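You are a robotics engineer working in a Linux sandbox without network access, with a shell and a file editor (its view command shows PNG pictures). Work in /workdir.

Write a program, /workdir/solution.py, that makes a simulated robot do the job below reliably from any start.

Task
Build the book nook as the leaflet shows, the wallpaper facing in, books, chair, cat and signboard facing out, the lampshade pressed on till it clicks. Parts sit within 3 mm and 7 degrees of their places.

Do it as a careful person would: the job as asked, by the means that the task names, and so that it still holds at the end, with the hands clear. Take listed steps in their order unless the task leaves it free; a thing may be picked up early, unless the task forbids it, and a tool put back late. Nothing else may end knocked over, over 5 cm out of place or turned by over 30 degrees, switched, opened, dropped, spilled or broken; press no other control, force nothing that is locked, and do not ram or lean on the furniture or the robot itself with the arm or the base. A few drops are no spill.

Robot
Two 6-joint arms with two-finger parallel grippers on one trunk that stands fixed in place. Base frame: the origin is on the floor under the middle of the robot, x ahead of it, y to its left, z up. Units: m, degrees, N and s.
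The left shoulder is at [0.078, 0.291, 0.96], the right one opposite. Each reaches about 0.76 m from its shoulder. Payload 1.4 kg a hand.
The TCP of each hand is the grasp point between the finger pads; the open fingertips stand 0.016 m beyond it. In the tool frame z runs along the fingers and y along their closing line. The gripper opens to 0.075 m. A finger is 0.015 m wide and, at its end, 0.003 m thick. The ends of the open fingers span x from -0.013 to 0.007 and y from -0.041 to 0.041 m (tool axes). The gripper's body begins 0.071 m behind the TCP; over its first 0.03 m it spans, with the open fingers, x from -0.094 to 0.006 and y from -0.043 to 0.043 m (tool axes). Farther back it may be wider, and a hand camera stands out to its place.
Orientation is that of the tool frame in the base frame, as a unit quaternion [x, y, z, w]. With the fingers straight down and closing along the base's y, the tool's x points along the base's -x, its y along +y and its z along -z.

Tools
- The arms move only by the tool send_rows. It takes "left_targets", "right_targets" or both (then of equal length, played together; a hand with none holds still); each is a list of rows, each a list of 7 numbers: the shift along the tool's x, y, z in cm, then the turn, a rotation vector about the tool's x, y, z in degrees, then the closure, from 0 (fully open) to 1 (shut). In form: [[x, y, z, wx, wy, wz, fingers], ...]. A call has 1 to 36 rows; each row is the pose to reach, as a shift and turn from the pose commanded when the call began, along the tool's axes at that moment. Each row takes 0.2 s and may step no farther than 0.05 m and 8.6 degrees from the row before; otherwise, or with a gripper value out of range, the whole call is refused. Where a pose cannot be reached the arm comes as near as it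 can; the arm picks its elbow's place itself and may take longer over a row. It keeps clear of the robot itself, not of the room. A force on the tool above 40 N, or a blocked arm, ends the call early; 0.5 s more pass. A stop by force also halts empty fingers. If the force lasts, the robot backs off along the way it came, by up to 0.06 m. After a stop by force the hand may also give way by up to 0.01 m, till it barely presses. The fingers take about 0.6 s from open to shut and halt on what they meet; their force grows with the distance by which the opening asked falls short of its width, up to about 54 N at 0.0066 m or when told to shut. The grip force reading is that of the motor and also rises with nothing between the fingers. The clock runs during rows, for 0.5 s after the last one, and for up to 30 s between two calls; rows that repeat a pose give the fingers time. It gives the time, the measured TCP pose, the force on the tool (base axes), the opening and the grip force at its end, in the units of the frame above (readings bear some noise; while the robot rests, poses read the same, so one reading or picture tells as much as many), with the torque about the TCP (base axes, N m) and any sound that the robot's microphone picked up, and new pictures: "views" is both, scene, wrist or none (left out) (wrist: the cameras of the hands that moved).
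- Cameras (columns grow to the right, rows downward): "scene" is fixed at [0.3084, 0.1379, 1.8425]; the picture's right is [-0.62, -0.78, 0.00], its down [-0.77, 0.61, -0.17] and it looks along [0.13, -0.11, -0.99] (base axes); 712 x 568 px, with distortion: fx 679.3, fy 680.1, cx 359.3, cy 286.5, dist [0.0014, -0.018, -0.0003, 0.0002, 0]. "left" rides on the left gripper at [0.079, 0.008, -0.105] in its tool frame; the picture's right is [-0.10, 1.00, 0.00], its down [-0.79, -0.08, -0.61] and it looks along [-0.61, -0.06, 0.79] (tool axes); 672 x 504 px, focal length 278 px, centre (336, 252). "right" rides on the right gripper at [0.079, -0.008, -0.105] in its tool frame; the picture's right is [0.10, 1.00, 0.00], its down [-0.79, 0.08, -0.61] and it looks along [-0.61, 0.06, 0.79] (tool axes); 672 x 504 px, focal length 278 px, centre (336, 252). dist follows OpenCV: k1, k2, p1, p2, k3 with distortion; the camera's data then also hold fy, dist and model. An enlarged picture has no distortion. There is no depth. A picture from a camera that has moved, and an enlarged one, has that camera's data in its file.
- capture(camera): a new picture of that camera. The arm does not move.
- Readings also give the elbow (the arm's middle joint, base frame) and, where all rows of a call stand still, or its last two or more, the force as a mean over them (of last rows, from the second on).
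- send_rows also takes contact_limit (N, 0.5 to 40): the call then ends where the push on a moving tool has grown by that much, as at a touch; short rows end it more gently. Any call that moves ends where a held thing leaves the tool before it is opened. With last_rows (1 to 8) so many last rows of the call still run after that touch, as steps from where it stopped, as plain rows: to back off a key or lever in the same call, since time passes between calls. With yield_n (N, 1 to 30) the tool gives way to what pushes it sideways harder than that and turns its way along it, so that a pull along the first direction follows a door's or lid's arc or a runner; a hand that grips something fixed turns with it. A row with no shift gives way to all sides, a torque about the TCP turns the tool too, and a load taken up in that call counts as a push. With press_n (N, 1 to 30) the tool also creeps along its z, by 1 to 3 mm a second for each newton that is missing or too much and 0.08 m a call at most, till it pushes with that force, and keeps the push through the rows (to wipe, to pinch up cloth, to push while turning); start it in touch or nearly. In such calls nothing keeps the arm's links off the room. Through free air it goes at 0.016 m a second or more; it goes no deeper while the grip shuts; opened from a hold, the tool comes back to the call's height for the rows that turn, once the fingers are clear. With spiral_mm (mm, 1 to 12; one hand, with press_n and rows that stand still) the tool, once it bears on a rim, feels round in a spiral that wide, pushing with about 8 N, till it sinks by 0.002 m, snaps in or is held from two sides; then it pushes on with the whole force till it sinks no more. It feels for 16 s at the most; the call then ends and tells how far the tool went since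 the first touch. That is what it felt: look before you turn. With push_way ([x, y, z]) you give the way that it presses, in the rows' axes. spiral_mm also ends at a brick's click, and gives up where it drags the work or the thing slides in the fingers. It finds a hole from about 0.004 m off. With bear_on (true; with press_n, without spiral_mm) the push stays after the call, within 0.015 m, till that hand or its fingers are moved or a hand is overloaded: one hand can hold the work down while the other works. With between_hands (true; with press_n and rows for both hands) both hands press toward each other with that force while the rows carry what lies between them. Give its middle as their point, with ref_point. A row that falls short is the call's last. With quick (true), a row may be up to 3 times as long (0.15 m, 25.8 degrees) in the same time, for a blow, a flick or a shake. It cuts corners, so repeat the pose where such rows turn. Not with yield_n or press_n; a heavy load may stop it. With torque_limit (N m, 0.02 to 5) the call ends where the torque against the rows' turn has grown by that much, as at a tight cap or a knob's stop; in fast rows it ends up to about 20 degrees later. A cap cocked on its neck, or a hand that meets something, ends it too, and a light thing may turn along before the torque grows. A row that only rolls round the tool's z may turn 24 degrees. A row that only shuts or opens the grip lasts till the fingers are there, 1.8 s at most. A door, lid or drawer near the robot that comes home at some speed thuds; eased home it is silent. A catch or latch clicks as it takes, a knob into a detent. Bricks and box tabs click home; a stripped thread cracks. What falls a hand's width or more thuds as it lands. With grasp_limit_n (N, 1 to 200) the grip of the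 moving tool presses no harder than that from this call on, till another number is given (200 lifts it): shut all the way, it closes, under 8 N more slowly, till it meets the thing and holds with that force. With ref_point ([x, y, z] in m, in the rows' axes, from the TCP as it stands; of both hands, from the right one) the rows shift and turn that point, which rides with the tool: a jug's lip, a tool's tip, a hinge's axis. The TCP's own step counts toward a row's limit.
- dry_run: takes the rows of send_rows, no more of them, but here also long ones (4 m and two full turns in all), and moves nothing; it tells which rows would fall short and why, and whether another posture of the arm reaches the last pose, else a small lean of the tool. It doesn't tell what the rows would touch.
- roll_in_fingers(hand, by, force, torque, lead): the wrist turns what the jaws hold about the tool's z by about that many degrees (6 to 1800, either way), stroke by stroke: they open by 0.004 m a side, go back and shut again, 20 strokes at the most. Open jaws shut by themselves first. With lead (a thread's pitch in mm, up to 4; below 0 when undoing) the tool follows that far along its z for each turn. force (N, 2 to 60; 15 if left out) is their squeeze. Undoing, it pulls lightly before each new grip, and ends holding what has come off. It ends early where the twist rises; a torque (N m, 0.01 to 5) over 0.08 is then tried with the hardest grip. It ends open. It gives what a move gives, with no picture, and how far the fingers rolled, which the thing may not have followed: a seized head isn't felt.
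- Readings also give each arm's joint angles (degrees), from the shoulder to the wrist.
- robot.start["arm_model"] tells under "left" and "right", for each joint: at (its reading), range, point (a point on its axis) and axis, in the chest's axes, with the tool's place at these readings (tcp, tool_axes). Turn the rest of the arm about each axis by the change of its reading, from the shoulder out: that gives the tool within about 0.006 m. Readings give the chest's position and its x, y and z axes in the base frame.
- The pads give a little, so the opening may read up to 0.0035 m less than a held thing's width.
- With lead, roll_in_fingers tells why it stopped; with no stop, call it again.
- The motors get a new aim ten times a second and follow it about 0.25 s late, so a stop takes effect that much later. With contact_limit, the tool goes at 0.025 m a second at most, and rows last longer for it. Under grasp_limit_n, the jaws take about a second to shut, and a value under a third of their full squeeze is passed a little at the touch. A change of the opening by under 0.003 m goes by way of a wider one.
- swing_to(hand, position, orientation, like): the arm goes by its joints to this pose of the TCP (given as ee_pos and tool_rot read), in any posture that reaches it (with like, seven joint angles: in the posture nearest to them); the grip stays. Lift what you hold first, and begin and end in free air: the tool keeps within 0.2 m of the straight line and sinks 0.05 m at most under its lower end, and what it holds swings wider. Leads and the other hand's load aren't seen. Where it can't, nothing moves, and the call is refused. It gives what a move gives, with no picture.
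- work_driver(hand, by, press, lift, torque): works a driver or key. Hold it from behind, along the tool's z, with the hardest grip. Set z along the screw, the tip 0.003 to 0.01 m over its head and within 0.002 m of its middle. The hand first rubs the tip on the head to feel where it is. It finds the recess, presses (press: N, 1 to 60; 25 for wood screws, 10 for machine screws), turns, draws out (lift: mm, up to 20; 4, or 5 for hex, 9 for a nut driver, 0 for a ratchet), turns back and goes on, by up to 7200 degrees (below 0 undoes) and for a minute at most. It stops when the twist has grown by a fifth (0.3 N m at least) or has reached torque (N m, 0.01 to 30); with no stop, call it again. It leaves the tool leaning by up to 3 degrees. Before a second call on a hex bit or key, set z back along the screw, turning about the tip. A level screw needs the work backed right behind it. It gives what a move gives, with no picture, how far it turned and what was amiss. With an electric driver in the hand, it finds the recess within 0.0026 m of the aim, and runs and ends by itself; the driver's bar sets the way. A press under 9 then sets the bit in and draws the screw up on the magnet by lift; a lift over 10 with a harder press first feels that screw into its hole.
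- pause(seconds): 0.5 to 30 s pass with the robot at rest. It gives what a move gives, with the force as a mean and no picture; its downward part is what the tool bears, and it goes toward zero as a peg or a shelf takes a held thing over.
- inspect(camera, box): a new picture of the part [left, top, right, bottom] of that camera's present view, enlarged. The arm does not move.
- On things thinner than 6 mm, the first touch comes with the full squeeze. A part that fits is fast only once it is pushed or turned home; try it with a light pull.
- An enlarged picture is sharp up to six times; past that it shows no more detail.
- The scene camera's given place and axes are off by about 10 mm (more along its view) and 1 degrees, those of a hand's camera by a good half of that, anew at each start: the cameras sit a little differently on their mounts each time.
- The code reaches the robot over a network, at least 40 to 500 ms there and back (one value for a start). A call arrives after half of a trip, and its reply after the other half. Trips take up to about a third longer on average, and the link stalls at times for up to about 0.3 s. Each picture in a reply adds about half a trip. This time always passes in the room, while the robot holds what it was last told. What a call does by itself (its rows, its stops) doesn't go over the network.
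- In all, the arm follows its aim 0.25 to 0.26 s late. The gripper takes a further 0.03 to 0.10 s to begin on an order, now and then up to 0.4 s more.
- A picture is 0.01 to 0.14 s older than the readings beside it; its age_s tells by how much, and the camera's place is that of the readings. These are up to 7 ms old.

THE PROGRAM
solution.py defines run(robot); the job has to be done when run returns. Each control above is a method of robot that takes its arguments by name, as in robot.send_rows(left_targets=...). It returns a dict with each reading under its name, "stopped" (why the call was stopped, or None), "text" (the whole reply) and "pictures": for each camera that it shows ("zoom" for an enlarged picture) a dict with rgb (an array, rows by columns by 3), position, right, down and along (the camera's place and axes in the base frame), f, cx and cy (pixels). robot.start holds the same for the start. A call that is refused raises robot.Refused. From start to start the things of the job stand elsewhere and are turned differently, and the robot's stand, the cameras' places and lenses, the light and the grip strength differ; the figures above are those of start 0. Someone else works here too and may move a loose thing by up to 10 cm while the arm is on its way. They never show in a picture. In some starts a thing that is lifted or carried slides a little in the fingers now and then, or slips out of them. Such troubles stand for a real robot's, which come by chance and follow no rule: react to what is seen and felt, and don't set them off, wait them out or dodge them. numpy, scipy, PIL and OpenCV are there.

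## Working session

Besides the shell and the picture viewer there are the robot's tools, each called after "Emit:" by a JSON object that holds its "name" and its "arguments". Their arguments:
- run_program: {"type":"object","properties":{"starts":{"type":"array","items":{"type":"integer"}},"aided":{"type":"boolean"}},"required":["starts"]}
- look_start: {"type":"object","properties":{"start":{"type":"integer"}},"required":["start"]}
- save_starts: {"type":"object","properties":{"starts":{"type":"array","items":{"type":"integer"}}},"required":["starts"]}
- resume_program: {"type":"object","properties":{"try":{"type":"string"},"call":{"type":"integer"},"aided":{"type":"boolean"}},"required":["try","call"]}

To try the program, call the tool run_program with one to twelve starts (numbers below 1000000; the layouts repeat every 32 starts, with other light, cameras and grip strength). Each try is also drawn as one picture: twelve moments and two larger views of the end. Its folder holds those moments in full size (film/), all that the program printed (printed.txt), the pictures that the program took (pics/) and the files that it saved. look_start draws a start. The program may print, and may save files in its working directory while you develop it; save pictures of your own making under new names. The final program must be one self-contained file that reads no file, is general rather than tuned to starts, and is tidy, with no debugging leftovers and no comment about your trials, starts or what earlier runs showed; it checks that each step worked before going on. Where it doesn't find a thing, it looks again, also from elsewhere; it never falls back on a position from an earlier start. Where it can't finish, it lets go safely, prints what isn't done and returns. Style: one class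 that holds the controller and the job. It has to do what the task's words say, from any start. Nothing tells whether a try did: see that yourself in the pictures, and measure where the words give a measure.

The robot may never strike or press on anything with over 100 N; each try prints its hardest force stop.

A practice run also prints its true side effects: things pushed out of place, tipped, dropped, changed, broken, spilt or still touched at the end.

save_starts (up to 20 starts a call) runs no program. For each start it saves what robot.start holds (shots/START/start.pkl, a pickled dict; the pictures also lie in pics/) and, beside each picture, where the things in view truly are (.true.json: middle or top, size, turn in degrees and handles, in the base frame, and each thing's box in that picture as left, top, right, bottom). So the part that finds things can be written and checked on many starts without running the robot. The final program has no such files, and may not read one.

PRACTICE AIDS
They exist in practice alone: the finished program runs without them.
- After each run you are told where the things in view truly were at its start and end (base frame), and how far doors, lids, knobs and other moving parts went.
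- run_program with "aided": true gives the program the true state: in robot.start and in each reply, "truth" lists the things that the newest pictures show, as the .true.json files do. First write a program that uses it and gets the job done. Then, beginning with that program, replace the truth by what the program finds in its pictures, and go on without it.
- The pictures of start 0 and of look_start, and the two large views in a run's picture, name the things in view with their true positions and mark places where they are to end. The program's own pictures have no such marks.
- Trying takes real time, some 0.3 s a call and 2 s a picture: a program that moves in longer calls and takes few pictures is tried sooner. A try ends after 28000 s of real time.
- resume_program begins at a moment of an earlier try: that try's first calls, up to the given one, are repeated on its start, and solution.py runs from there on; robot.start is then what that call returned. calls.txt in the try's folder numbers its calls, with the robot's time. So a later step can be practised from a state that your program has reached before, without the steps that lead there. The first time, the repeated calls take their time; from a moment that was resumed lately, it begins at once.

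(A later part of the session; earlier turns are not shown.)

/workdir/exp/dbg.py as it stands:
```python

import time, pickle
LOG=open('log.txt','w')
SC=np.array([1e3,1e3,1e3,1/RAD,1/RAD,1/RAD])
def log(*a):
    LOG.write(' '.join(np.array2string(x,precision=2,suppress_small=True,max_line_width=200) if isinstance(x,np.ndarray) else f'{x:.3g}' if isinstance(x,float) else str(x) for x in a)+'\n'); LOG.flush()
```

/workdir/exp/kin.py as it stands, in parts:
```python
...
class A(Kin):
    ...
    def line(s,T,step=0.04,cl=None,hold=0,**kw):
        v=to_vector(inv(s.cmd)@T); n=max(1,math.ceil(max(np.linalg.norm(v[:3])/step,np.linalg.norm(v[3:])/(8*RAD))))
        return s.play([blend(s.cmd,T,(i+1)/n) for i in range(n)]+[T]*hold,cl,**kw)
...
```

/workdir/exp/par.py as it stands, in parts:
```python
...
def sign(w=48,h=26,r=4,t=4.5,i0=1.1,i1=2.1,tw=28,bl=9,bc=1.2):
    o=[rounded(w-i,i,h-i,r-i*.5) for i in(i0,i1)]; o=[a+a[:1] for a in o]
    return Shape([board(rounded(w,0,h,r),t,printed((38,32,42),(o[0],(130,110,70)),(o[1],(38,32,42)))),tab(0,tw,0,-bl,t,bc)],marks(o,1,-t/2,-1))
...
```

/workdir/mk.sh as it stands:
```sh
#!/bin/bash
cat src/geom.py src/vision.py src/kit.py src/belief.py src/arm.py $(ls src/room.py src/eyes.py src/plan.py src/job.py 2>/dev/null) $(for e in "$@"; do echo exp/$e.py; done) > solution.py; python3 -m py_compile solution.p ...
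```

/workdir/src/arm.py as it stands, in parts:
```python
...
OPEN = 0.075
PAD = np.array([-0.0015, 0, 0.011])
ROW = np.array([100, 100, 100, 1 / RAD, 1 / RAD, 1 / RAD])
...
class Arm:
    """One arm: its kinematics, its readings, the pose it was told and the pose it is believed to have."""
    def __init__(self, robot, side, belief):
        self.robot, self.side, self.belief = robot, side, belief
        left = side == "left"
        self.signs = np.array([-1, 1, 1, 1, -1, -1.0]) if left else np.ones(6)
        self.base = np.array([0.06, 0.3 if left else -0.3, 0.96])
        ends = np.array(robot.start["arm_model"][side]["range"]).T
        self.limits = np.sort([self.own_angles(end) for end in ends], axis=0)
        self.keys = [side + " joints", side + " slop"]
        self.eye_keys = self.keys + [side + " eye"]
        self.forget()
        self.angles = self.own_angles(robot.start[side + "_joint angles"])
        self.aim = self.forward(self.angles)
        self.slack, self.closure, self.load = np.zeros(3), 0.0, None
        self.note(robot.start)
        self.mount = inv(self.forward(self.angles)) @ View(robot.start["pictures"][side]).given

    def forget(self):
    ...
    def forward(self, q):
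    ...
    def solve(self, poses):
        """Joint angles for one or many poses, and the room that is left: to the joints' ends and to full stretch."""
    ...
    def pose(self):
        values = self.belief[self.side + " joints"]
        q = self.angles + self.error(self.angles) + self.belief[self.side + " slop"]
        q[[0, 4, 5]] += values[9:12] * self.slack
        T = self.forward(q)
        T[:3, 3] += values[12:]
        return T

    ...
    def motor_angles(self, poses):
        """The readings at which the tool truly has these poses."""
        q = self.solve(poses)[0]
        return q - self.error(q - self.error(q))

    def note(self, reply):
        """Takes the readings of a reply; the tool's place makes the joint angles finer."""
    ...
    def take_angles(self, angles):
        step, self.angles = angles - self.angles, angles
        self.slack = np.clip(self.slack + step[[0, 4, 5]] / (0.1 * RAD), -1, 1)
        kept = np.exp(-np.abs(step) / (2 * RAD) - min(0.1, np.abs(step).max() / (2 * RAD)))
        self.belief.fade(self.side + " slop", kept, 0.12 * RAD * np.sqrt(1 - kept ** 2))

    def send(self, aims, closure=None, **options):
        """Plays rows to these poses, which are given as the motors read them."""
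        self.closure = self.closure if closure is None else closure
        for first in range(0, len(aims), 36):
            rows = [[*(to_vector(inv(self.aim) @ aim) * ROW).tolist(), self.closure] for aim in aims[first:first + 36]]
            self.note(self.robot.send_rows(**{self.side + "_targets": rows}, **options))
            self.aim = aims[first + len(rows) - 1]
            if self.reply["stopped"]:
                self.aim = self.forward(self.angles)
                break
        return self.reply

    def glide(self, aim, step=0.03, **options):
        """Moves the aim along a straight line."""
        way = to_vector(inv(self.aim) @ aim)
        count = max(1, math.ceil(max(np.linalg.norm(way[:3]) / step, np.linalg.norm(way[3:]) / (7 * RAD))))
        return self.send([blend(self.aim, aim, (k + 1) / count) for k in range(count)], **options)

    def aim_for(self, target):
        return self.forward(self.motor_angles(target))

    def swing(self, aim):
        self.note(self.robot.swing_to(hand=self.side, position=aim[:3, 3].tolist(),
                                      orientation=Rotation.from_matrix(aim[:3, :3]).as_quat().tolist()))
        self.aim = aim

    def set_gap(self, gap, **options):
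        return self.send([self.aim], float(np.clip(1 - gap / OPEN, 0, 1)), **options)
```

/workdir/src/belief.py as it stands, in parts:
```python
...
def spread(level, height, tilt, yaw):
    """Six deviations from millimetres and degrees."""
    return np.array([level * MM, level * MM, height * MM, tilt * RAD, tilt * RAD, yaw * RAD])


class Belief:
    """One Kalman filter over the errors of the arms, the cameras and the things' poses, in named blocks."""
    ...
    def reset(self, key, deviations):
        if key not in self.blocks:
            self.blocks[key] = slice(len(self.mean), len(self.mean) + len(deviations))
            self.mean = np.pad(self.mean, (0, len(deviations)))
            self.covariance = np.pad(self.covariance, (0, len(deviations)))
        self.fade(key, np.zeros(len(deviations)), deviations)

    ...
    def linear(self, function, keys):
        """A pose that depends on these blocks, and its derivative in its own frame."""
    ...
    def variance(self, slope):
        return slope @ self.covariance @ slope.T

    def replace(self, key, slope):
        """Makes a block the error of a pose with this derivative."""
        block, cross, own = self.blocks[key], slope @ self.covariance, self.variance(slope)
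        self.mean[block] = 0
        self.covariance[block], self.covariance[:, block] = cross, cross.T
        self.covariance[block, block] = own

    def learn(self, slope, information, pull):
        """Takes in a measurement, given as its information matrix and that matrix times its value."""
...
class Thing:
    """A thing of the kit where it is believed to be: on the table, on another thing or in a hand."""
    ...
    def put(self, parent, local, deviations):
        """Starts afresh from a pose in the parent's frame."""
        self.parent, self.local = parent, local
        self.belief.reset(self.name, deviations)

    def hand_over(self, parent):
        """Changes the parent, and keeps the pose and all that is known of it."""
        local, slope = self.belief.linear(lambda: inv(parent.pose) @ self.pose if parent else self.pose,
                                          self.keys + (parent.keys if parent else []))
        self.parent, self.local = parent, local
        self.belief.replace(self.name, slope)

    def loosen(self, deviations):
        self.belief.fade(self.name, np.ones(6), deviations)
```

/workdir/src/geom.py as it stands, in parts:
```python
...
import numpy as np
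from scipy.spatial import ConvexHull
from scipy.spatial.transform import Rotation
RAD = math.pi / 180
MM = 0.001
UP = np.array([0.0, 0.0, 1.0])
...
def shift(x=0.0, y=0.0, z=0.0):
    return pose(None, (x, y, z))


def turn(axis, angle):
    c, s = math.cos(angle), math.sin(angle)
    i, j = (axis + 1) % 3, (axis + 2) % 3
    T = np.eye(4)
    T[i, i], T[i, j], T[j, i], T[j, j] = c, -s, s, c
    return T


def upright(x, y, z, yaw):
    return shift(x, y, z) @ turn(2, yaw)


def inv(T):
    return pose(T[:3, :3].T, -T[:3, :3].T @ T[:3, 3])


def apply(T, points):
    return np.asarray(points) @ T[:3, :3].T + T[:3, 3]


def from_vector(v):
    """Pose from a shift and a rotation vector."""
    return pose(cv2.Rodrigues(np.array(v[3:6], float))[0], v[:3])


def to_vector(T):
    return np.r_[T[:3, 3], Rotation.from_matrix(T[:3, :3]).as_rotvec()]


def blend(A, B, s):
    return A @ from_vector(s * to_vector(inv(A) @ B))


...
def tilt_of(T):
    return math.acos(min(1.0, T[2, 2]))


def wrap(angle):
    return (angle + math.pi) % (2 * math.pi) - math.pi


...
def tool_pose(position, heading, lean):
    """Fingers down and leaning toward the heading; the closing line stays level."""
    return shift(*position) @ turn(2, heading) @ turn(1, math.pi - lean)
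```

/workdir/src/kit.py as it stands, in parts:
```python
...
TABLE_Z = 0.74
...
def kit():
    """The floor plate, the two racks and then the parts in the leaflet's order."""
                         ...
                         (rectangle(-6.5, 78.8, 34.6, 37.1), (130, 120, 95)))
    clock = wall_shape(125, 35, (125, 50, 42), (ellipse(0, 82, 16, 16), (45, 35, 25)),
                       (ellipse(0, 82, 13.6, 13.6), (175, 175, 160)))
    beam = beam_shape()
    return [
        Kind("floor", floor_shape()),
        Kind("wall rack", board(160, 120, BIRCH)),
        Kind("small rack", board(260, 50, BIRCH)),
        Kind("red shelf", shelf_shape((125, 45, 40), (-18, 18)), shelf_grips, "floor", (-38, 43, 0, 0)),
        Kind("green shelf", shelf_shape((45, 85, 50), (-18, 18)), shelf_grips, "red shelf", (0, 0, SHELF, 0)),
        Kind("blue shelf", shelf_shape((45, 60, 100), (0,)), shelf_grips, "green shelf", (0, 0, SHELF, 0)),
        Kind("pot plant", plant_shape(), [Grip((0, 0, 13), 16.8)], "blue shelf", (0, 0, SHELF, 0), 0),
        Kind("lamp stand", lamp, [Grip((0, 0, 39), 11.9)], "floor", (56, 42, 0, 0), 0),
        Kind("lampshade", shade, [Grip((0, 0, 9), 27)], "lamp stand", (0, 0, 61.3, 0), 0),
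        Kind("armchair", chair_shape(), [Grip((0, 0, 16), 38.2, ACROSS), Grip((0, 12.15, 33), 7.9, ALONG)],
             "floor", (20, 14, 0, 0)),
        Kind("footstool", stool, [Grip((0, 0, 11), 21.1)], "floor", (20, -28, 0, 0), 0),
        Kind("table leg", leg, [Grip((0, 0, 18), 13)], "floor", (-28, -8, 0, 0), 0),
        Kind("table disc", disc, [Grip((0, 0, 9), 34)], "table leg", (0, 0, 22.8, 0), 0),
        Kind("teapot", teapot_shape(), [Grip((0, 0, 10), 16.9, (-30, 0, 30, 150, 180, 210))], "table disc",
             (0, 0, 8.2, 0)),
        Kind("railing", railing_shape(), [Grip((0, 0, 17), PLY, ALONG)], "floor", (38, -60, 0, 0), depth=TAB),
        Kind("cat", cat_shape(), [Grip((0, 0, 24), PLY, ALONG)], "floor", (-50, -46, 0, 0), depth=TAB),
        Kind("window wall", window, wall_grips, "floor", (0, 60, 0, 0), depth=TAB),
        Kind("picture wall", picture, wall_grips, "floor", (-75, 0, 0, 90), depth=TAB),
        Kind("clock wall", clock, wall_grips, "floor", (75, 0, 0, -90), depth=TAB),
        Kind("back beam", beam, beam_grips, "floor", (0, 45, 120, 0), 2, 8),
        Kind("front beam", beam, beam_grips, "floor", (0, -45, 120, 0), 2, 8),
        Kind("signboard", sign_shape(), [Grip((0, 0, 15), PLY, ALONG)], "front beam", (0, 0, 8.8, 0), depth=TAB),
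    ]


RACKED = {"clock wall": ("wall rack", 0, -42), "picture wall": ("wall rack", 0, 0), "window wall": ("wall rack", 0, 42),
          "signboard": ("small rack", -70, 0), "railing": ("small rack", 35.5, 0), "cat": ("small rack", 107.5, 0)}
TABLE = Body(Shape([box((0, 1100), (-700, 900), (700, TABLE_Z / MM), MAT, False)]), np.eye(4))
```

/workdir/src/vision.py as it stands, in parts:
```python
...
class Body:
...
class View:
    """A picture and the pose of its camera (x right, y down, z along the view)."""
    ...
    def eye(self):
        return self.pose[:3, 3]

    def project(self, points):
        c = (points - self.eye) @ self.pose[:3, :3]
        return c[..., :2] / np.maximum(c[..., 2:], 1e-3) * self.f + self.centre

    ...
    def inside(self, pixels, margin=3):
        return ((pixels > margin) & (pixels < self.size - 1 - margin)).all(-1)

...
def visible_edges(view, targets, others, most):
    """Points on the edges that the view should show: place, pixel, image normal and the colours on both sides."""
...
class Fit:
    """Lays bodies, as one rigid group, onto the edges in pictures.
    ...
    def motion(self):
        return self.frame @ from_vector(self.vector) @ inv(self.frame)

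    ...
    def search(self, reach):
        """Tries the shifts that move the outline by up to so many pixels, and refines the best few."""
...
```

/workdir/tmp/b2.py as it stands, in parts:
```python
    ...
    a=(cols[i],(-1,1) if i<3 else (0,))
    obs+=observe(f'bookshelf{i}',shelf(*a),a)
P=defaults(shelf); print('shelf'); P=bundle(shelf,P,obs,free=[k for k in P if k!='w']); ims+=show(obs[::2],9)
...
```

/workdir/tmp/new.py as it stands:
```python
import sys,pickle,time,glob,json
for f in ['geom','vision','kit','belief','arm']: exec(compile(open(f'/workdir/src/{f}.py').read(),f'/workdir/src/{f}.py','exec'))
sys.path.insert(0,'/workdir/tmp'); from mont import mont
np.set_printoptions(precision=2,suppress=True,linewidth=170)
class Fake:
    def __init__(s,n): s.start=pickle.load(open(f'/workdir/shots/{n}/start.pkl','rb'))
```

```bash
cd /workdir && cat > tmp/x.py <<'EOF'
exec(open('tmp/new.py').read())
np.set_printoptions(linewidth=220)
D=pickle.load(open('runs/010_start5/D.pkl','rb')); a=Arm(Fake(5),'right',Belief())
h=len(D)//2
for P in (D[:h],D[h:]):
    q0=P[0][1]; print('q0',q0/RAD)
    for j in range(5):
        R=[d for d in P if d[0]==f'j{j}']
        if P is D[:h] or 1: print(j,'got',np.array([d[2][j]-q0[j] for d in R])/RAD)
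    print('others during j0',np.array([d[2]-d[1] for d in P if d[0]=='j0']).std(0)/RAD)
    for name in('rnd','pause','down'):
        R=[d for d in P if d[0]==name]; e=np.array([d[2]-d[1] for d in R])/RAD; x=np.array([apply(turn(2,-q0[0]),a.forward(d[2])[:3,3]-a.forward(d[1])[:3,3]) for d in R])/MM
        print(name,'mean',e.mean(0),'sd',e.std(0),'xyz',x.mean(0),x.std(0))
    R=[d for d in P if d[0]=='rnd']
    qc=np.array([d[1] for d in R]); q=np.array([d[2] for d in R])
    for j in range(5):
        u=(qc[1:,j]-q[:-1,j])/RAD; m=(q[1:,j]-q[:-1,j])/RAD; o=np.argsort(u)[::2]; print(j,' '.join(f'{x:.2f}>{y:.2f}' for x,y in zip(u[o],m[o])))
EOF
python3 tmp/x.py
```

```text
q0 [38.23 41.64 72.74 45.64 -0.6  -1.66]
0 got [ 0.26  0.29  0.28  0.28  0.31  0.35  0.35  0.35  0.35  0.35  0.25  0.28  0.27  0.23  0.19  0.19  0.1   0.09  0.04  0.05 -0.16 -0.16 -0.17 -0.13 -0.13 -0.13]
1 got [-0.55 -0.54 -0.52 -0.52 -0.52 -0.49 -0.52 -0.34 -0.06 -0.07 -0.06 -0.05 -0.12 -0.1  -0.09 -0.07 -0.08 -0.04 -0.11 -0.1  -0.1  -0.07 -0.1  -0.1  -0.1  -0.12]
2 got [ 0.07  0.11  0.09  0.11  0.08  0.04  0.15  0.15  0.16  0.16  0.15  0.14  0.15  0.14  0.09  0.12  0.11  0.06 -0.02 -0.49 -0.53 -0.48 -0.47 -0.27  0.06  0.23]
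3 got [-0.26 -0.26  0.29  0.29  0.26  0.26  0.7   0.7   0.81  0.88  0.88  0.8   0.81  0.8   0.55  0.6   0.57  0.55 -0.25 -0.26 -0.22 -0.34 -0.34 -0.27 -0.32 -0.33]
4 got [ 0.01  0.01  0.01  0.17  0.29  0.29  0.68  0.69  0.69  0.7   0.6   0.6   0.6   0.59  0.32  0.31  0.32 -0.1  -0.08 -0.1  -0.39 -0.39 -0.39 -0.4  -0.4  -0.18]
others during j0 [0.11 0.1  0.12 0.02 0.01 0.05]
rnd mean [ 0.03  0.25  0.06  0.01 -0.14  0.07] sd [0.2  0.4  0.55 0.39 0.1  0.2 ] xyz [-0.72  0.7  -2.34] [1.39 1.56 2.89]
pause mean [ 0.36  0.25 -0.19  0.06  0.1   0.25] sd [0. 0. 0. 0. 0. 0.] xyz [ 0.31  2.91 -1.13] [0. 0. 0.]
down mean [ 0.01 -0.29 -0.37  0.45 -0.09 -0.16] sd [0.03 0.15 0.19 0.12 0.01 0.03] xyz [0.4  0.21 3.91] [0.61 0.25 1.79]
0 -0.77>-0.39 -0.52>-0.28 -0.37>-0.06 -0.35>-0.06 -0.17>-0.13 -0.15>-0.11 -0.14>-0.05 -0.06>-0.02 -0.03>0.06 0.08>0.13 0.14>0.03 0.26>0.11 0.33>0.19 0.62>0.36 0.65>0.29
1 -1.02>-0.06 -0.80>-0.03 -0.71>-0.04 -0.56>0.03 -0.50>-0.09 -0.48>0.02 -0.47>-0.08 -0.41>0.00 -0.22>-0.07 -0.17>0.02 -0.11>-0.05 0.01>0.06 0.18>0.09 0.57>0.11 1.28>0.53
2 -2.23>-1.19 -1.20>-0.18 -1.02>-0.05 -0.97>-0.38 -0.60>-0.06 -0.40>-0.06 -0.16>-0.05 -0.04>-0.02 0.13>0.00 0.24>0.16 0.29>-0.06 0.46>-0.03 0.80>0.28 1.19>0.52 1.62>0.94
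3 -1.28>-0.69 -0.89>-0.72 -0.65>-0.07 -0.52>0.08 -0.31>-0.08 -0.05>-0.00 0.01>0.03 0.03>0.08 0.19>-0.15 0.27>-0.01 0.41>0.10 0.53>0.50 0.60>0.25 0.81>0.29 1.23>0.66
4 -0.10>-0.05 0.01>-0.07 0.03>0.04 0.04>-0.08 0.06>-0.04 0.06>-0.06 0.12>0.04 0.15>0.05 0.17>0.00 0.18>0.01 0.21>-0.00 0.23>0.00 0.27>0.05 0.34>0.07 0.39>0.03
q0 [ 31.37  32.6   87.55  46.2  -21.15 -56.07]
0 got [ 0.25  0.26  0.28  0.27  0.31  0.4   0.4   0.47  0.43  0.3   0.39  0.31  0.28  0.29  0.24  0.24  0.17  0.17  0.11  0.08 -0.06 -0.04 -0.04 -0.06  0.02  0.04]
1 got [0.56 0.55 0.55 0.55 0.54 0.54 0.52 0.52 0.5  0.5  0.52 0.52 0.51 0.51 0.49 0.49 0.47 0.47 0.47 0.48 0.48 0.48 0.48 0.47 0.42 0.41]
2 got [ 0.35  0.36  0.29  0.35  0.32  0.78  0.73  0.74  0.73  0.73  0.75  0.72  0.71  0.7   0.5   0.28  0.25  0.2  -0.15 -0.15 -0.44 -0.43 -0.35 -0.36 -0.33 -0.32]
3 got [ 0.02  0.31  0.31  0.32  0.42  0.39  0.39  0.78  0.94  1.01  0.89  0.86  0.9   0.89  0.43  0.48  0.48 -0.15 -0.14 -0.19 -0.12 -0.2  -0.19 -0.19 -0.15 -0.14]
4 got [ 0.17  0.15  0.15  0.54  0.54  0.53  0.82  0.83  0.83  0.86  0.83  0.83  0.66  0.66  0.64  0.64  0.65  0.25  0.29  0.24 -0.2  -0.17 -0.16 -0.16 -0.15 -0.14]
others during j0 [0.1  0.04 0.14 0.09 0.06 0.17]
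rnd mean [ 0.06  0.12  0.22 -0.03 -0.08  0.15] sd [0.2  0.51 0.56 0.39 0.09 0.25] xyz [-1.39  0.79 -1.85] [1.69 1.35 2.9 ]
pause mean [-0.02 -0.85  0.88 -0.49 -0.09 -0.07] sd [0. 0. 0. 0. 0. 0.] xyz [-1.34  0.1   2.31] [0. 0. 0.]
down mean [ 0.09 -0.69 -0.45  0.33 -0.04  0.07] sd [0.04 0.09 0.2  0.09 0.01 0.01] xyz [1.97 0.83 7.05] [0.72 0.3  0.52]
0 -0.59>-0.18 -0.56>-0.29 -0.54>-0.24 -0.48>-0.22 -0.41>-0.06 -0.34>-0.18 -0.22>-0.05 0.06>0.04 0.12>0.12 0.15>0.05 0.26>0.13 0.34>0.17 0.37>0.21 0.40>0.29 0.50>0.20
1 -1.19>-0.33 -1.01>-0.31 -0.84>0.01 -0.71>-0.12 -0.59>-0.13 -0.33>-0.05 -0.13>0.11 -0.07>0.04 0.06>-0.04 0.09>0.18 0.22>0.07 0.26>0.02 0.32>0.08 0.67>-0.01 0.88>0.04
2 -2.08>-0.83 -1.95>-1.45 -1.42>-0.56 -1.29>-0.39 -0.89>-0.14 -0.69>-0.12 -0.47>0.05 -0.39>-0.01 0.14>-0.03 0.19>0.02 0.20>0.05 0.64>0.08 1.12>0.56 1.46>1.01 2.30>2.21
3 -1.78>-1.32 -1.28>-0.74 -0.78>-0.46 -0.68>-0.10 -0.55>-0.22 -0.44>-0.17 -0.11>-0.06 0.00>0.09 0.14>-0.02 0.23>-0.00 0.57>0.12 0.78>0.50 1.29>1.00 1.45>0.93 1.72>1.39
4 -0.09>-0.02 -0.03>-0.01 -0.00>0.00 0.02>0.04 0.03>0.01 0.04>-0.02 0.06>0.05 0.09>0.04 0.09>-0.01 0.11>0.02 0.12>-0.02 0.16>-0.02 0.17>-0.01 0.18>-0.03 0.30>0.08
```

```bash
cd /workdir && cat > src/room.py <<'EOF'


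# ---------------------------------------------------------------- free room and ways through it

MARGINS = np.array([1.5, 3, 5, 8, 12, 18, 26, 38]) * MM
CELL, MAP_CORNER, MAP_SIZE = 1.5 * MM, np.array([0.05, -0.78]), (680, 1100)


def grid(*ranges, pitch=8.0):
    """Points on the outside of a box, given in mm."""
    ticks = [np.linspace(a, b, int(math.ceil((b - a) / pitch)) + 1) for a, b in ranges]
    points = np.stack(np.meshgrid(*ticks), -1).reshape(-1, 3)
    return points[((points == points.min(0)) | (points == points.max(0))).any(1)] * MM


def finger_cloud(gap):
    slices = []
    for z in np.r_[16:-10:-4, -12:-52:-7]:
        back, thick = np.interp(-z, (-16, 0, 40, 50), (-6, -18, -60, -95)), np.interp(-z, (-16, 10, 50), (3, 7.5, 24))
        slices.append(grid((back, 7), (gap / MM / 2, gap / MM / 2 + thick), (z, z), pitch=5 if z > -10 else 9))
    return np.concatenate([part * (1, side, 1) for part in slices for side in (-1, 1)])


def palm_cloud(gap):
    wide, around = gap / MM / 2 + 28, np.arange(40) * math.pi / 20
    wrist = [np.c_[r * np.cos(around) - 44, r * np.sin(around), np.full(40, z)] * MM
             for r, z in ((30, -110), (45, -137), (80, -140), (70, -195))]
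    return np.concatenate([grid((-97, 7), (-wide, wide), (-50, -50), pitch=9), grid((-97, 7), (-48, 48), (-88, -62), pitch=13),
                           grid((7, 67), (-10, 10), (-122, -108), pitch=14),
                           grid((67, 95), (-22, 22), (-122, -99), pitch=10), *wrist])


def shape_cloud(shape):
    """Points along the edges of a shape, some 5 mm apart."""
    ends = np.concatenate([solid.edges[:, :2] for solid in shape.solids])
    points = np.concatenate([np.linspace(a, b, int(np.linalg.norm(b - a) / (5 * MM)) + 2) for a, b in ends] + [shape.points])
    return points[np.unique(np.round(points / (4 * MM)), axis=0, return_index=True)[1]]


class Room:
    """Maps of how high the things reach, each grown by one of the margins."""

    def __init__(self, bodies, ground=0.0):
        pieces = [apply(body.pose, solid.points) for body in bodies for solid in body.shape.solids]
        pieces = [(points[:, 2].max(), cv2.convexHull(np.int32(np.round((points[:, 1::-1] - MAP_CORNER[::-1]) / CELL * 8))))
                  for points in pieces if points[:, 2].max() > ground]
        self.maps, self.top = [], max([ground] + [top for top, _ in pieces])
        for margin in MARGINS:
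            heights = np.full(MAP_SIZE, round((ground + margin) * 1e4), np.int16)
            for top, outline in sorted(pieces, key=lambda piece: piece[0]):
                cv2.fillConvexPoly(heights, outline, round((top + margin) * 1e4), shift=3)
                cv2.polylines(heights, [outline], True, round((top + margin) * 1e4), round(2 * margin / CELL), shift=3)
            self.maps.append(heights.ravel())

    def clearance(self, poses, cloud):
        """For each pose, the widest margin by which these points, carried by it, keep clear."""
        result = np.zeros(len(poses))
        for first in range(0, len(poses), 100):
            some = np.float32(poses[first:first + 100])
            points = some[:, :3, :3] @ np.float32(cloud.T) + some[:, :3, 3:]
            i, j = (np.clip(np.int32((points[:, k] - MAP_CORNER[k]) / CELL + 0.5), 0, MAP_SIZE[k] - 1) for k in (0, 1))
            cells, heights, clear = i * MAP_SIZE[1] + j, points[:, 2] * 1e4, np.arange(len(some))
            for margin, tops in zip(MARGINS, self.maps):
                clear = clear[(heights[clear] > tops[cells[clear]]).all(1)]
                result[first + clear] = margin
        return result


def poses_of(states):
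    """Tool poses from rows of x, y, z, heading and lean."""
    x, y, z, heading, lean = np.moveaxis(np.asarray(states, float), -1, 0)
    ch, sh, cl, sl, none = np.cos(heading), np.sin(heading), np.cos(lean), np.sin(lean), 0 * x
    rows = [(-ch * cl, -sh, ch * sl, x), (-sh * cl, ch, sh * sl, y), (-sl, none, -cl, z), (none, none, none, none + 1)]
    return np.stack([np.stack(row, -1) for row in rows], -2)


def state_of(T, arm):
    """The reverse, with the heading counted the way that this arm's wrist can turn."""
    azimuth = math.atan2(*(T[1::-1, 3] - arm.base[1::-1]))
    return np.r_[T[:3, 3], azimuth + wrap(math.atan2(-T[0, 1], T[1, 1]) - azimuth), math.atan2(-T[2, 0], -T[2, 2])]


STATE_SCALE = np.array([1, 1, 1, 0.12, 0.2])


def find_way(arm, room, cloud, start, goal):
    """Corners of a way for the tool between two states, as far from all things as can be had; None if there is none."""
    random = np.random.default_rng(0)
    ends = np.array([start, goal])
    own = room.clearance(poses_of(ends), cloud)
    _, own_joints, own_stretch = arm.solve(poses_of(ends))

    def free(states, margin):
        poses = poses_of(states)
        _, joints, stretch = arm.solve(poses)
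        away = np.linalg.norm((states[:, None] - ends) * STATE_SCALE, axis=2)
        wanted = np.minimum(margin, (0.6 * own + 0.25 * away).min(1))
        wanted = np.r_[0, MARGINS][np.searchsorted(MARGINS, wanted, side="right")]
        good = (joints > min(3 * RAD, own_joints.min() - 0.5 * RAD)) & (stretch > min(4 * MM, own_stretch.min() - MM))
        good[good] = room.clearance(poses[good], cloud) >= wanted[good]
        return good

    def along(a, b):
        return np.linspace(a, b, int(np.linalg.norm((b - a) * STATE_SCALE) / (7 * MM)) + 2)

    for margin, count in ((38 * MM, 40), (26 * MM, 80), (18 * MM, 150), (12 * MM, 200), (8 * MM, 250), (5 * MM, 300)):
        above = [end + (0, 0, rise, 0, 0) for end in ends for rise in (0.015, 0.04, 0.08, 0.13)]
        near = ends[random.integers(2, size=4 * count)] + random.normal(size=(4 * count, 5)) * (0.08, 0.08, 0, 0.15, 0.1)
        between = start + random.random((4 * count, 1)) * (goal - start)
        between += random.normal(size=(4 * count, 5)) * (0.07, 0.07, 0, 0.3, 0.2)
        drawn = random.permutation(np.r_[near, between])
        drawn[:, 2] += random.random(len(drawn)) ** 2 * 0.2
        nodes = np.r_[above, drawn]
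        nodes = np.r_[ends, nodes[free(nodes, margin)][:count]]
        lengths = np.linalg.norm((nodes[:, None] - nodes) * STATE_SCALE, axis=2) + 0.04
        checked = set()
        for _ in range(2 * count):
            before = dijkstra(lengths, indices=0, return_predecessors=True)[1]
            if before[1] < 0:
                break
            way = [1]
            while way[0]:
                way.insert(0, before[way[0]])
            for a, b in zip(way, way[1:]):
                if (a, b) not in checked and not free(along(nodes[a], nodes[b]), margin).all():
                    lengths[a, b] = lengths[b, a] = 0
                    break
                checked.add((a, b))
            else:
                return nodes[way]
    return None
EOF
sed -i 's/^from scipy.spatial import ConvexHull/from scipy.sparse.csgraph import dijkstra\nfrom scipy.spatial import ConvexHull/' src/geom.py
python3 - <<'EOF'
s=open('/workdir/src/arm.py').read()
a=s.index('    def send(self')
s=s[:a]+'''    def send(self, aims, closure=None, **options):
        """Plays rows to these poses, which are given as the motors read them."""
        self.closure = self.closure if closure is None else closure
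        for first in range(0, len(aims), 36):
            rows = [[*(to_vector(inv(self.aim) @ aim) * ROW).tolist(), self.closure] for aim in aims[first:first + 36]]
            self.note(self.robot.send_rows(**{self.side + "_targets": rows}, **options))
            self.aim = aims[first + len(rows) - 1]
            if self.reply["stopped"] or "press_n" in options:
                self.aim, self.adrift = self.forward(self.angles + self.lag), True
                break
        return self.reply

    def glide(self, aim, step=0.03, **options):
        """Moves the aim along a straight line."""
        way = to_vector(inv(self.aim) @ aim)
        count = max(1, math.ceil(max(np.linalg.norm(way[:3]) / step, np.linalg.norm(way[3:]) / (7 * RAD))))
        return self.send([blend(self.aim, aim, (k + 1) / count) for k in range(count)], **options)

    def swing(self, aim):
        self.note(self.robot.swing_to(hand=self.side, position=aim[:3, 3].tolist(),
                                      orientation=Rotation.from_matrix(aim[:3, :3]).as_quat().tolist()))
        self.aim, self.adrift = aim, False

    def aim_for(self, target, coming_from):
        """The aim that leaves the tool truly at the target: each joint is told to go on by its friction."""
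        q = self.motor_angles(target)
        way = np.clip((q - coming_from) / (0.12 * RAD), -1, 1)
        return self.forward(q + self.lag + self.friction * way)

    def learn_lag(self, coming_from):
        """After a move through free air, the joints that went far tell how much they trail their aim."""
        way = self.angles - coming_from
        miss = (self.solve(self.aim)[0] - self.angles - self.lag - self.friction * np.sign(way))
        miss = np.where(np.abs(way) > 0.5 * RAD, np.clip(miss, -RAD, RAD), 0)
        self.lag += 0.5 * miss
        self.friction = np.maximum(self.friction + 0.2 * miss * np.sign(way), 0.05 * RAD)

    def go(self, target, step=0.02, **options):
        """A straight move through free air to a true pose."""
        start = self.angles
        self.glide(self.aim_for(target, start), step, **options)
        if not self.reply["stopped"]:
            self.learn_lag(start)

    def follow(self, corners, **options):
        """Goes along a way of states, slowly at its ends and with a halt at each corner."""
        states = []
        for a, b in zip(corners, corners[1:]):
            count = math.ceil(max(np.linalg.norm((b - a)[:3]) / 0.026, np.linalg.norm((b - a)[3:]) / (5.2 * RAD))) + 1
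            share = np.arange(1, count + 1) / count
            states += list(a + (b - a) * (share - 0.35 * np.sin(2 * math.pi * share) / (2 * math.pi))[:, None])
        angles = self.motor_angles(poses_of(states))
        before = np.r_[[self.angles], angles][max(0, len(angles) - 3)]
        aims = [self.forward(q + self.lag) for q in angles[:-1]] + [self.aim_for(poses_of(states[-1]), before)]
        rows, last = [], self.aim
        for aim in aims:
            way = to_vector(inv(last) @ aim)
            count = math.ceil(max(np.linalg.norm(way[:3]) / 0.045, np.linalg.norm(way[3:]) / (8.3 * RAD), 1e-6))
            rows += [blend(last, aim, (k + 1) / count) for k in range(count)]
            last = aim
        if not self.send(rows, **options)["stopped"]:
            self.learn_lag(before)

    def set_gap(self, gap, **options):
        return self.send([self.aim], float(np.clip(1 - gap / OPEN, 0, 1)), **options)

    def inspect(self, box):
        picture = self.robot.inspect(camera=self.side, box=box)["pictures"]["zoom"]
        self.take_angles(self.solve(View(picture).given @ inv(self.mount))[0])
        return picture


class SceneCamera:
    """The fixed camera."""

    def __init__(self, robot, belief):
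        self.robot, self.belief, self.eye_keys = robot, belief, ["scene eye"]
        self.lens = View(robot.start["pictures"]["scene"])
        self.balance = np.zeros(3)
        belief.reset("scene eye", spread(10, 16, 1, 1))

    @property
    def camera(self):
        return self.lens.given @ from_vector(self.belief["scene eye"])

    def inspect(self, box):
        return self.robot.inspect(camera="scene", box=box)["pictures"]["zoom"]
'''
s=s.replace('''        self.slack, self.closure, self.load = np.zeros(3), 0.0, None
        self.note(robot.start)
        self.mount = inv(self.forward(self.angles)) @ View(robot.start["pictures"][side]).given
''','''        self.slack, self.closure, self.load, self.adrift = np.zeros(3), 0.0, None, False
        self.lag, self.friction = np.zeros(6), np.array([0.2, 0.55, 0.55, 0.35, 0.2, 0.2]) * RAD
        self.note(robot.start)
        self.lens, self.balance = View(robot.start["pictures"][side]), np.zeros(3)
        self.mount = inv(self.forward(self.angles)) @ self.lens.given
''')
open('/workdir/src/arm.py','w').write(s)
EOF
cat > src/eyes.py <<'EOF'


# ---------------------------------------------------------------- looking

def in_line(eye, target, bodies):
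    """The bodies that may stand before or right behind the target, seen from the eye."""
    def cone(body):
        to = apply(body.pose, (body.shape.low + body.shape.high) / 2) - eye
        radius, distance = np.linalg.norm(body.shape.high - body.shape.low) / 2, np.linalg.norm(to)
        return to / distance, math.asin(radius / distance) if radius < distance else math.pi

    way, width = cone(target)
    return [body for body in bodies for other, wide in [cone(body)]
            if math.acos(np.clip(way @ other, -1, 1)) < width + wide + 0.02]


def blur_of(view, body, covariance):
    """By how many pixels a body with this uncertainty may stand off its expected place."""
    root = np.linalg.cholesky(covariance)
    corners = view.project(apply(body.pose, body.shape.corners))
    seen = view.inside(corners, -150) | ~view.inside(corners, -150).any()
    shifts = [view.project(apply(body.pose @ from_vector(0.1 * v), body.shape.corners)) - corners for v in root.T]
    return float(np.median(10 * np.sqrt(np.square(shifts).sum((0, 2)))[seen]))


def with_model_error(fit, eye, body):
    """A fit's evidence and pull, weakened by what the drawn shape may differ from the real one."""
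    size = np.linalg.norm(body.shape.high - body.shape.low) / 2
    sight = apply(inv(body.pose), eye)
    error = np.diag(np.r_[np.full(3, 0.1 * MM), np.full(3, 0.12 * MM / size)] ** 2)
    error[:3, :3] += np.outer(sight, sight) * (0.12 * MM / size) ** 2
    weaken = np.linalg.inv(np.eye(6) + fit.evidence @ error)
    return weaken @ fit.evidence, weaken @ (fit.evidence + fit.prior) @ fit.vector
EOF
cat > src/job.py <<'EOF'


# ---------------------------------------------------------------- the job

class Trouble(Exception):
    """A step did not go as planned."""


class BookNook:
    def __init__(self, robot):
        self.robot, self.belief = robot, Belief()
        self.arms = [Arm(robot, side, self.belief) for side in ("left", "right")]
        self.scene = SceneCamera(robot, self.belief)
        self.things = {kind.name: Thing(kind, self.belief) for kind in kit()}
        self.floor, self.parts = self.things["floor"], list(self.things.values())[3:]
        self.clouds = {thing.name: shape_cloud(thing.shape) for thing in self.things.values()}
        self.furniture = []

    # ------------------------------------------------------------ seeing

    def bodies(self, without=()):
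        return [thing.body for thing in self.things.values()
                if thing.local is not None and thing not in without] + self.furniture

    def picture(self, eye, points, rim=12):
        """A new view that is enlarged to these points."""
        eye.lens.pose = eye.camera
        pixels = eye.lens.project(points)
        low, high = np.maximum(pixels.min(0) - rim, 0), np.minimum(pixels.max(0) + rim, eye.lens.size)
        half = np.clip(((high - low) / eye.lens.size).max(), 1 / 5, 1) * eye.lens.size / 2
        middle = np.clip((low + high) / 2, half, eye.lens.size - half)
        picture = eye.inspect([int(v) for v in np.r_[middle - half, middle + half]])
        return View(picture, eye.camera, eye.balance)

    def expected(self, eye, thing):
        """Derivative and covariance of a thing's pose as this camera sees it."""
        _, slope = self.belief.linear(lambda: inv(eye.camera) @ thing.pose, eye.eye_keys + thing.keys)
        return slope, self.belief.variance(slope) + np.diag(spread(0.1, 0.1, 0.05, 0.05) ** 2)

    def fit(self, eye, view, thing, more=np.zeros(6)):
        """Lays a thing onto a view, within what is known of its place and this much more."""
        view.pose, body = eye.camera, thing.body
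        prior = self.expected(eye, thing)[1] + np.diag(np.square(more))
        others = self.bodies([thing]) + [part for arm in self.arms for part in arm.bodies]
        fit = Fit([body], [(view, in_line(view.eye, body, others) + [TABLE])], body.pose, prior, 450)
        return fit.search(int(np.clip(3 * blur_of(view, body, prior), 6, 90)))

    def accept(self, eye, view, thing, fit):
        self.belief.learn(self.expected(eye, thing)[0], *with_model_error(fit, view.eye, thing.body))

    def see(self, eye, view, thing, *wider, enough=0.6):
        """Finds a thing in a view and learns from it. If it is not where expected, the wider spreads are tried."""
        best, used = self.fit(eye, view, thing), np.zeros(6)
        for more in wider:
            if best.support < 0.8:
                fit = self.fit(eye, view, thing, more)
                if fit.support > best.support + 0.08:
                    best, used = fit, more
        if best.support < enough or best.count < 25:
            return False
        thing.loosen(used)
        self.accept(eye, view, thing, best)
        return True

    def outline(self, eye, *things):
        """Points that a picture must take in to show these things wherever they may be."""
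        points = []
        for thing in things:
            slack = 2.5 * np.sqrt(np.diag(self.expected(eye, thing)[1])[:3].max()) + 2 * MM
            middle = (thing.shape.low + thing.shape.high) / 2
            points.append(apply(thing.pose, thing.shape.corners + slack * np.sign(thing.shape.corners - middle)))
        return np.concatenate(points)

    def see_fingers(self, arm):
        """Finds where the hand's camera truly sits from the open fingers in its picture."""
        body = arm.bodies[0]
        view = self.picture(arm, apply(body.pose, grid((-10, 10), (-55, 55), (-35, 28), pitch=200)))
        slope = self.belief.linear(lambda: inv(arm.camera) @ arm.pose, arm.eye_keys)[1]
        prior = self.belief.variance(slope) + np.diag(spread(0.3, 0.3, 0.1, 0.1) ** 2)
        fit = Fit([body], [(view, [])], body.pose, prior).search(60)
        if fit.support > 0.6:
            weaken = np.linalg.inv(np.eye(6) + fit.evidence @ np.diag(spread(0.5, 0.5, 1.5, 1.5) ** 2))
            self.belief.learn(slope, weaken @ fit.evidence, weaken @ (fit.evidence + fit.prior) @ fit.vector)
        return fit.support > 0.6

    # ------------------------------------------------------------ moving

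    def hand_cloud(self, arm, gap):
        cloud = [finger_cloud(gap), palm_cloud(gap)]
        if arm.load:
            cloud.append(apply(arm.load.relative, self.clouds[arm.load.name]))
        return np.concatenate(cloud)

    def travel(self, arm, target, gap=None):
        """Takes the hand and its load to a pose in free air."""
        if arm.adrift:
            arm.swing(arm.forward(arm.angles + arm.lag))
        cloud = self.hand_cloud(arm, arm.gap if gap is None else max(gap, arm.gap))
        way = find_way(arm, Room(self.bodies([arm.load]), TABLE_Z), cloud, state_of(arm.pose, arm), state_of(target, arm))
        if way is None:
            raise Trouble("there is no free way for the hand")
        arm.follow(way, closure=None if gap is None else 1 - gap / OPEN)

    def rest_pose(self, arm):
        side = np.sign(arm.base[1])
        return tool_pose((0.24, 0.52 * side, 0.99), 0.6 * side, 0.15)

    def park(self, arm):
        if np.linalg.norm(arm.pose[:3, 3] - self.rest_pose(arm)[:3, 3]) > 0.04:
            self.travel(arm, self.rest_pose(arm))

    def calibrate(self, arm):
        """Learns the arm's errors from views of the floor plate out of very different postures."""
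        random, middle = np.random.default_rng(1), self.floor.pose[:3, 3]
        states = np.r_[middle, math.atan2(*(middle - arm.base)[1::-1]), 0] + random.uniform(
            (-0.22, -0.22, 0.08, -1.8, -0.3), (0.06, 0.22, 0.24, 1.8, 0.7), (3000, 5))
        poses = poses_of(states)
        q, joints, stretch = arm.solve(poses)
        sight = np.einsum("nji,nj->ni", (poses @ arm.mount)[:, :3, :3], middle - (poses @ arm.mount)[:, :3, 3])
        good = ((joints > 8 * RAD) & (stretch > 15 * MM) & (np.linalg.norm(sight, axis=1) < 0.3)
                & (np.abs(sight[:, 0]) < 0.55 * sight[:, 2]) & (sight[:, 1] < -0.2 * sight[:, 2])
                & (sight[:, 1] > -0.6 * sight[:, 2]))
        good[good] = Room(self.bodies(), TABLE_Z + 0.03).clearance(poses[good], self.hand_cloud(arm, OPEN)) > 0.03
        poses, q, chosen = poses[good], q[good], []
        for _ in range(6):
            apart = np.linalg.norm((q[:, None] - q[chosen]) * (3, 2, 1.5, 1.5, 1.5, 0.7), axis=2).min(1, initial=9)
            chosen.append(int(np.argmax(apart)))
        for k in sorted(chosen, key=lambda k: q[k, 5]):
            self.travel(arm, poses[k], OPEN)
            self.see(arm, self.picture(arm, self.outline(arm, self.floor)), self.floor)
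EOF
cat >> exp/dbg.py <<'EOF'
def overlay(view,targets,others=()):
    im=(255*(view.rgb[:,:,::-1]/255)**0.75).astype(np.uint8)
    for b in targets:
        _,px,_,_=visible_edges(view,[b],[o for o in others if o is not b],1500)
        for u in np.round(px).astype(int): im[u[1],u[0]]=(255,255,0)
    return im
NPIC=[0]
def clock(job): return max(a.reply['clock'] for a in job.arms)
_picture=BookNook.picture
def picture(self,eye,*a,**k):
    v=_picture(self,eye,*a,**k); NPIC[0]+=1; v.n=NPIC[0]; v.drawn=[]; return v
BookNook.picture=picture
_fit=BookNook.fit
def fit(self,eye,view,thing,*a,**k):
    t=time.process_time(); f=_fit(self,eye,view,thing,*a,**k)
    log(f'    fit p{getattr(view,"n",0)} {getattr(eye,"side","scene")} {thing.name} sup {f.support:.2f} n {f.count} d',f.vector*SC,'sd',np.sqrt(np.diag(np.linalg.inv(f.prior)))*SC,f'{time.process_time()-t:.1f}s')
    if hasattr(view,'n') and f.count>12:
        b=Body(thing.shape,f.motion@thing.pose); _,px,_,_=visible_edges(view,[b],f.sights[0][1],1200); view.drawn.append(px)
        im=(255*(view.rgb[:,:,::-1]/255)**0.75).astype(np.uint8)
        for i,px in enumerate(view.drawn):
            for u in np.round(px).astype(int): im[u[1],u[0]]=[(255,255,0),(255,0,255),(0,255,255),(0,255,0)][i%4]
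        cv2.imwrite(f'p{view.n:03d}.jpg',im,[1,92])
    return f
BookNook.fit=fit
def from_truth(job,truth):
    shelves=iter(['red shelf','green shelf','blue shelf']); beams=iter(['back beam','front beam'])
    for t in truth:
        n=t['name'][6:]; n={'bookshelf':lambda:next(shelves),'roof beam':lambda:next(beams)}.get(n,lambda:n)()
        if n in job.things and n not in RACKED:
            job.things[n].put(None,upright(*t['centre'][:2],TABLE_Z+(.014 if n=='floor' else 0),t['yaw']*RAD),spread(1 if n=='floor' else 2,.4 if n=='floor' else .05,.02,2 if job.things[n].kind.symmetry else .02))
        if n in('picture wall','railing'):
            r,x,y=RACKED[n]; job.things[r].put(None,upright(*t['centre'][:2],TABLE_Z+.014,t['yaw']*RAD)@shift(-x*MM,-y*MM),spread(2,.3,.02,1))
    for n,(r,x,y) in RACKED.items(): job.things[n].put(job.things[r],shift(x*MM,y*MM),spread(.4,.2,.4,.3))
def save(job,name):
    S=dict(b=(job.belief.blocks,job.belief.mean,job.belief.covariance),n=NPIC[0],
      things={n:(getattr(t.parent,'name',getattr(t.parent,'side',None)),t.local,t.seated) for n,t in job.things.items()},
      arms=[dict({k:v for k,v in vars(a).items() if k not in('robot','belief','reply','lens','load')},load=a.load.name if a.load else None) for a in job.arms],
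      scene=(job.scene.lens.given,job.scene.balance),extra={k:v for k,v in vars(job).items() if k in KEEP})
    pickle.dump(S,open(name,'wb'))
KEEP=('furniture','table')
def load(job,name):
    S=pickle.load(open(name,'rb')); job.belief.blocks,job.belief.mean,job.belief.covariance=S['b']; NPIC[0]=S['n']; par=dict(job.things,**{a.side:a for a in job.arms})
    for n,(p,l,s) in S['things'].items(): t=job.things[n]; t.parent=par.get(p); t.local=l; t.seated=s
    for a,d in zip(job.arms,S['arms']): vars(a).update(d); a.load=job.things.get(a.load)
    job.scene.lens.given,job.scene.balance=S['scene']; vars(job).update(S['extra'])
EOF
cat > exp/e7.py <<'EOF'
def run(robot):
    job=BookNook(robot); from_truth(job,robot.start['truth']); L,R=job.arms
    for arm in job.arms: arm.swing(job.rest_pose(arm))
    for arm in (R,):
        log('fingers',job.see_fingers(arm),job.belief[arm.side+' eye']*SC)
        job.calibrate(arm); log(job.belief[arm.side+' joints'][:6]/RAD,job.belief[arm.side+' joints'][6:9],job.belief[arm.side+' joints'][9:12]/RAD,job.belief[arm.side+' eye']*SC,'lag',arm.lag/RAD,arm.friction/RAD,clock(job))
    arm=R
    for name,width in (('footstool',21),('table leg',13)):
        part=job.things[name]; grip=part.kind.grips[0]; c=part.pose[:3,3]
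        G=tool_pose(c+grip.point,math.atan2(*(c-arm.base)[1::-1]),25*RAD)@shift(*-PAD)
        job.travel(arm,shift(z=.04)@G,grip.width+.018); log('hover',to_vector(inv(shift(z=.04)@G)@arm.pose)*SC)
        job.see(arm,job.picture(arm,job.outline(arm,part)),part,spread(5,0,0,0))
        for _ in range(3):
            G[:3,3]=part.pose[:3,3]+grip.point-G[:3,:3]@PAD
            arm.go(G,.01); job.see(arm,job.picture(arm,job.outline(arm,part)),part)
            G[:3,3]=part.pose[:3,3]+grip.point-G[:3,:3]@PAD; e=arm.pose[:3,3]-G[:3,3]; log('at grasp',e*1e3)
            if np.abs(e).max()<.0015: break
        before=inv(arm.pose)@part.pose
        arm.set_gap(0,grasp_limit_n=20); log('gap',arm.gap,arm.reply[arm.side+'_gripper_force'])
        part.hand_over(arm); arm.load=part; part.loosen(np.r_[.0004,.002,.0003,.02,.02,0.001])
        arm.go(shift(z=.03)@G,.01); job.see(arm,job.picture(arm,job.outline(arm,part)),part,spread(3,3,6,0)); log('in hand',to_vector(inv(before)@part.relative)*SC,arm.gap)
        seat=job.floor.pose@part.kind.seat; c=seat[:3,3]
        h=math.atan2(*(c-arm.base)[1::-1])
        def want(z,off=(0,0)):
            T=tool_pose(c,h,25*RAD); P=T@part.relative; seat=job.floor.pose@part.kind.seat
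            axis=np.cross(P[:3,2],UP); T[:3,:3]=cv2.Rodrigues(axis)[0]@T[:3,:3]; P=T@part.relative
            T[:3,3]+=seat[:3,3]+(*off,z)-P[:3,3]; return T
        def miss(): 
            seat=job.floor.pose@part.kind.seat; return np.r_[apply(turn(2,-h),part.pose[:3,3]-seat[:3,3])*1e3,tilt_of(part.pose)/RAD]
        def look(tag):
            v=job.picture(arm,job.outline(arm,part),110); job.see(arm,v,job.floor,spread(20,0,0,5)); job.see(arm,v,part,spread(2,2,6,0)); log(tag,miss(),np.array(arm.reply[arm.side+'_force']),round(clock(job)))
        job.travel(arm,want(.03)); look('over')
        way=(arm.pose[:3,:3].T@-UP).tolist()
        for off in [(0,0),(.0025,0),(0,.0025),(0,0)]:
            off=apply(turn(2,h),(*off,0))[:2]
            arm.go(want(.009,off),.007); look('near')
            arm.send([arm.aim]*3,press_n=8,spiral_mm=4,push_way=way); log([l for l in arm.reply['text'].split('\n') if not l.startswith(('left','right','chest'))]); look('spiral')
            arm.glide(shift(z=.03)@arm.aim,.006); arm.swing(arm.aim_for(want(.03),arm.angles)); look('up')
        arm.go(want(.009),.007); look('near'); arm.glide(shift(z=-.022)@arm.aim,.004); look('pushed')
        arm.set_gap(grip.width+.012); part.hand_over(job.floor); arm.load=None; arm.glide(shift(z=.06)@arm.aim,.01); look('left')
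EOF
./mk.sh dbg e7
```

```text
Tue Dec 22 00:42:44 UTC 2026
```

Emit:
{"name": "run_program", "arguments": {"starts": [5], "aided": true}}

```text
start 5: the program ran to its end; ended at 306 s after 111 calls; force stops 0; side effects: none; picture: runs/011_start5/film.png
truly, at the start (base frame, m): model floor middle [0.51, 0.029, 0.75], turned -89.0 degrees; model bookshelf middle [0.355, -0.194, 0.757], turned 151.0 degrees; model bookshelf middle [0.534, -0.112, 0.757], turned -142.0 degrees; model bookshelf middle [0.58, -0.225, 0.757], turned -11.0 degrees; model armchair middle [0.553, -0.338, 0.761], turned 113.0 degrees; model pot plant middle [0.691, -0.386, 0.752], turned -141.0 degrees; model lamp stand middle [0.654, -0.274, 0.773], turned -98.0 degrees; model footstool middle [0.387, -0.329, 0.747], turned -47.0 degrees; model table leg middle [0.441, -0.179, 0.754], turned -138.0 degrees; model table disc middle [0.438, -0.25, 0.747], turned -177.0 degrees; model teapot middle [0.578, -0.271, 0.748], turned -162.0 degrees; model window wall middle [0.561, 0.259, 0.809], turned -73.0 degrees; model picture wall middle [0.521, 0.247, 0.813], turned -73.0 degrees; model clock wall middle [0.48, 0.235, 0.813], turned -73.0 degrees; model signboard middle [0.393, 0.363, 0.762], turned -97.0 degrees; model railing middle [0.38, 0.258, 0.762], turned -97.0 degrees
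truly, at the end (base frame, m): model floor middle [0.498, 0.017, 0.75], turned -84.0 degrees; model bookshelf middle [0.355, -0.194, 0.757], turned 151.0 degrees; model bookshelf middle [0.534, -0.112, 0.757], turned -142.0 degrees; model bookshelf middle [0.58, -0.225, 0.757], turned -11.0 degrees; model armchair middle [0.553, -0.338, 0.761], turned 113.0 degrees; model pot plant middle [0.691, -0.386, 0.752], turned -141.0 degrees; model lamp stand middle [0.654, -0.274, 0.773], turned -98.0 degrees; model footstool middle [0.457, -0.018, 0.762], turned 4.0 degrees; model table leg middle [0.487, 0.044, 0.769], turned -115.0 degrees; model table disc middle [0.438, -0.25, 0.747], turned -177.0 degrees; model teapot middle [0.578, -0.271, 0.748], turned -162.0 degrees; model window wall middle [0.561, 0.259, 0.809], turned -73.0 degrees; model picture wall middle [0.521, 0.247, 0.813], turned -73.0 degrees; model clock wall middle [0.48, 0.235, 0.813], turned -73.0 degrees; model signboard middle [0.393, 0.363, 0.762], turned -97.0 degrees; model railing middle [0.38, 0.258, 0.762], turned -97.0 degrees
```

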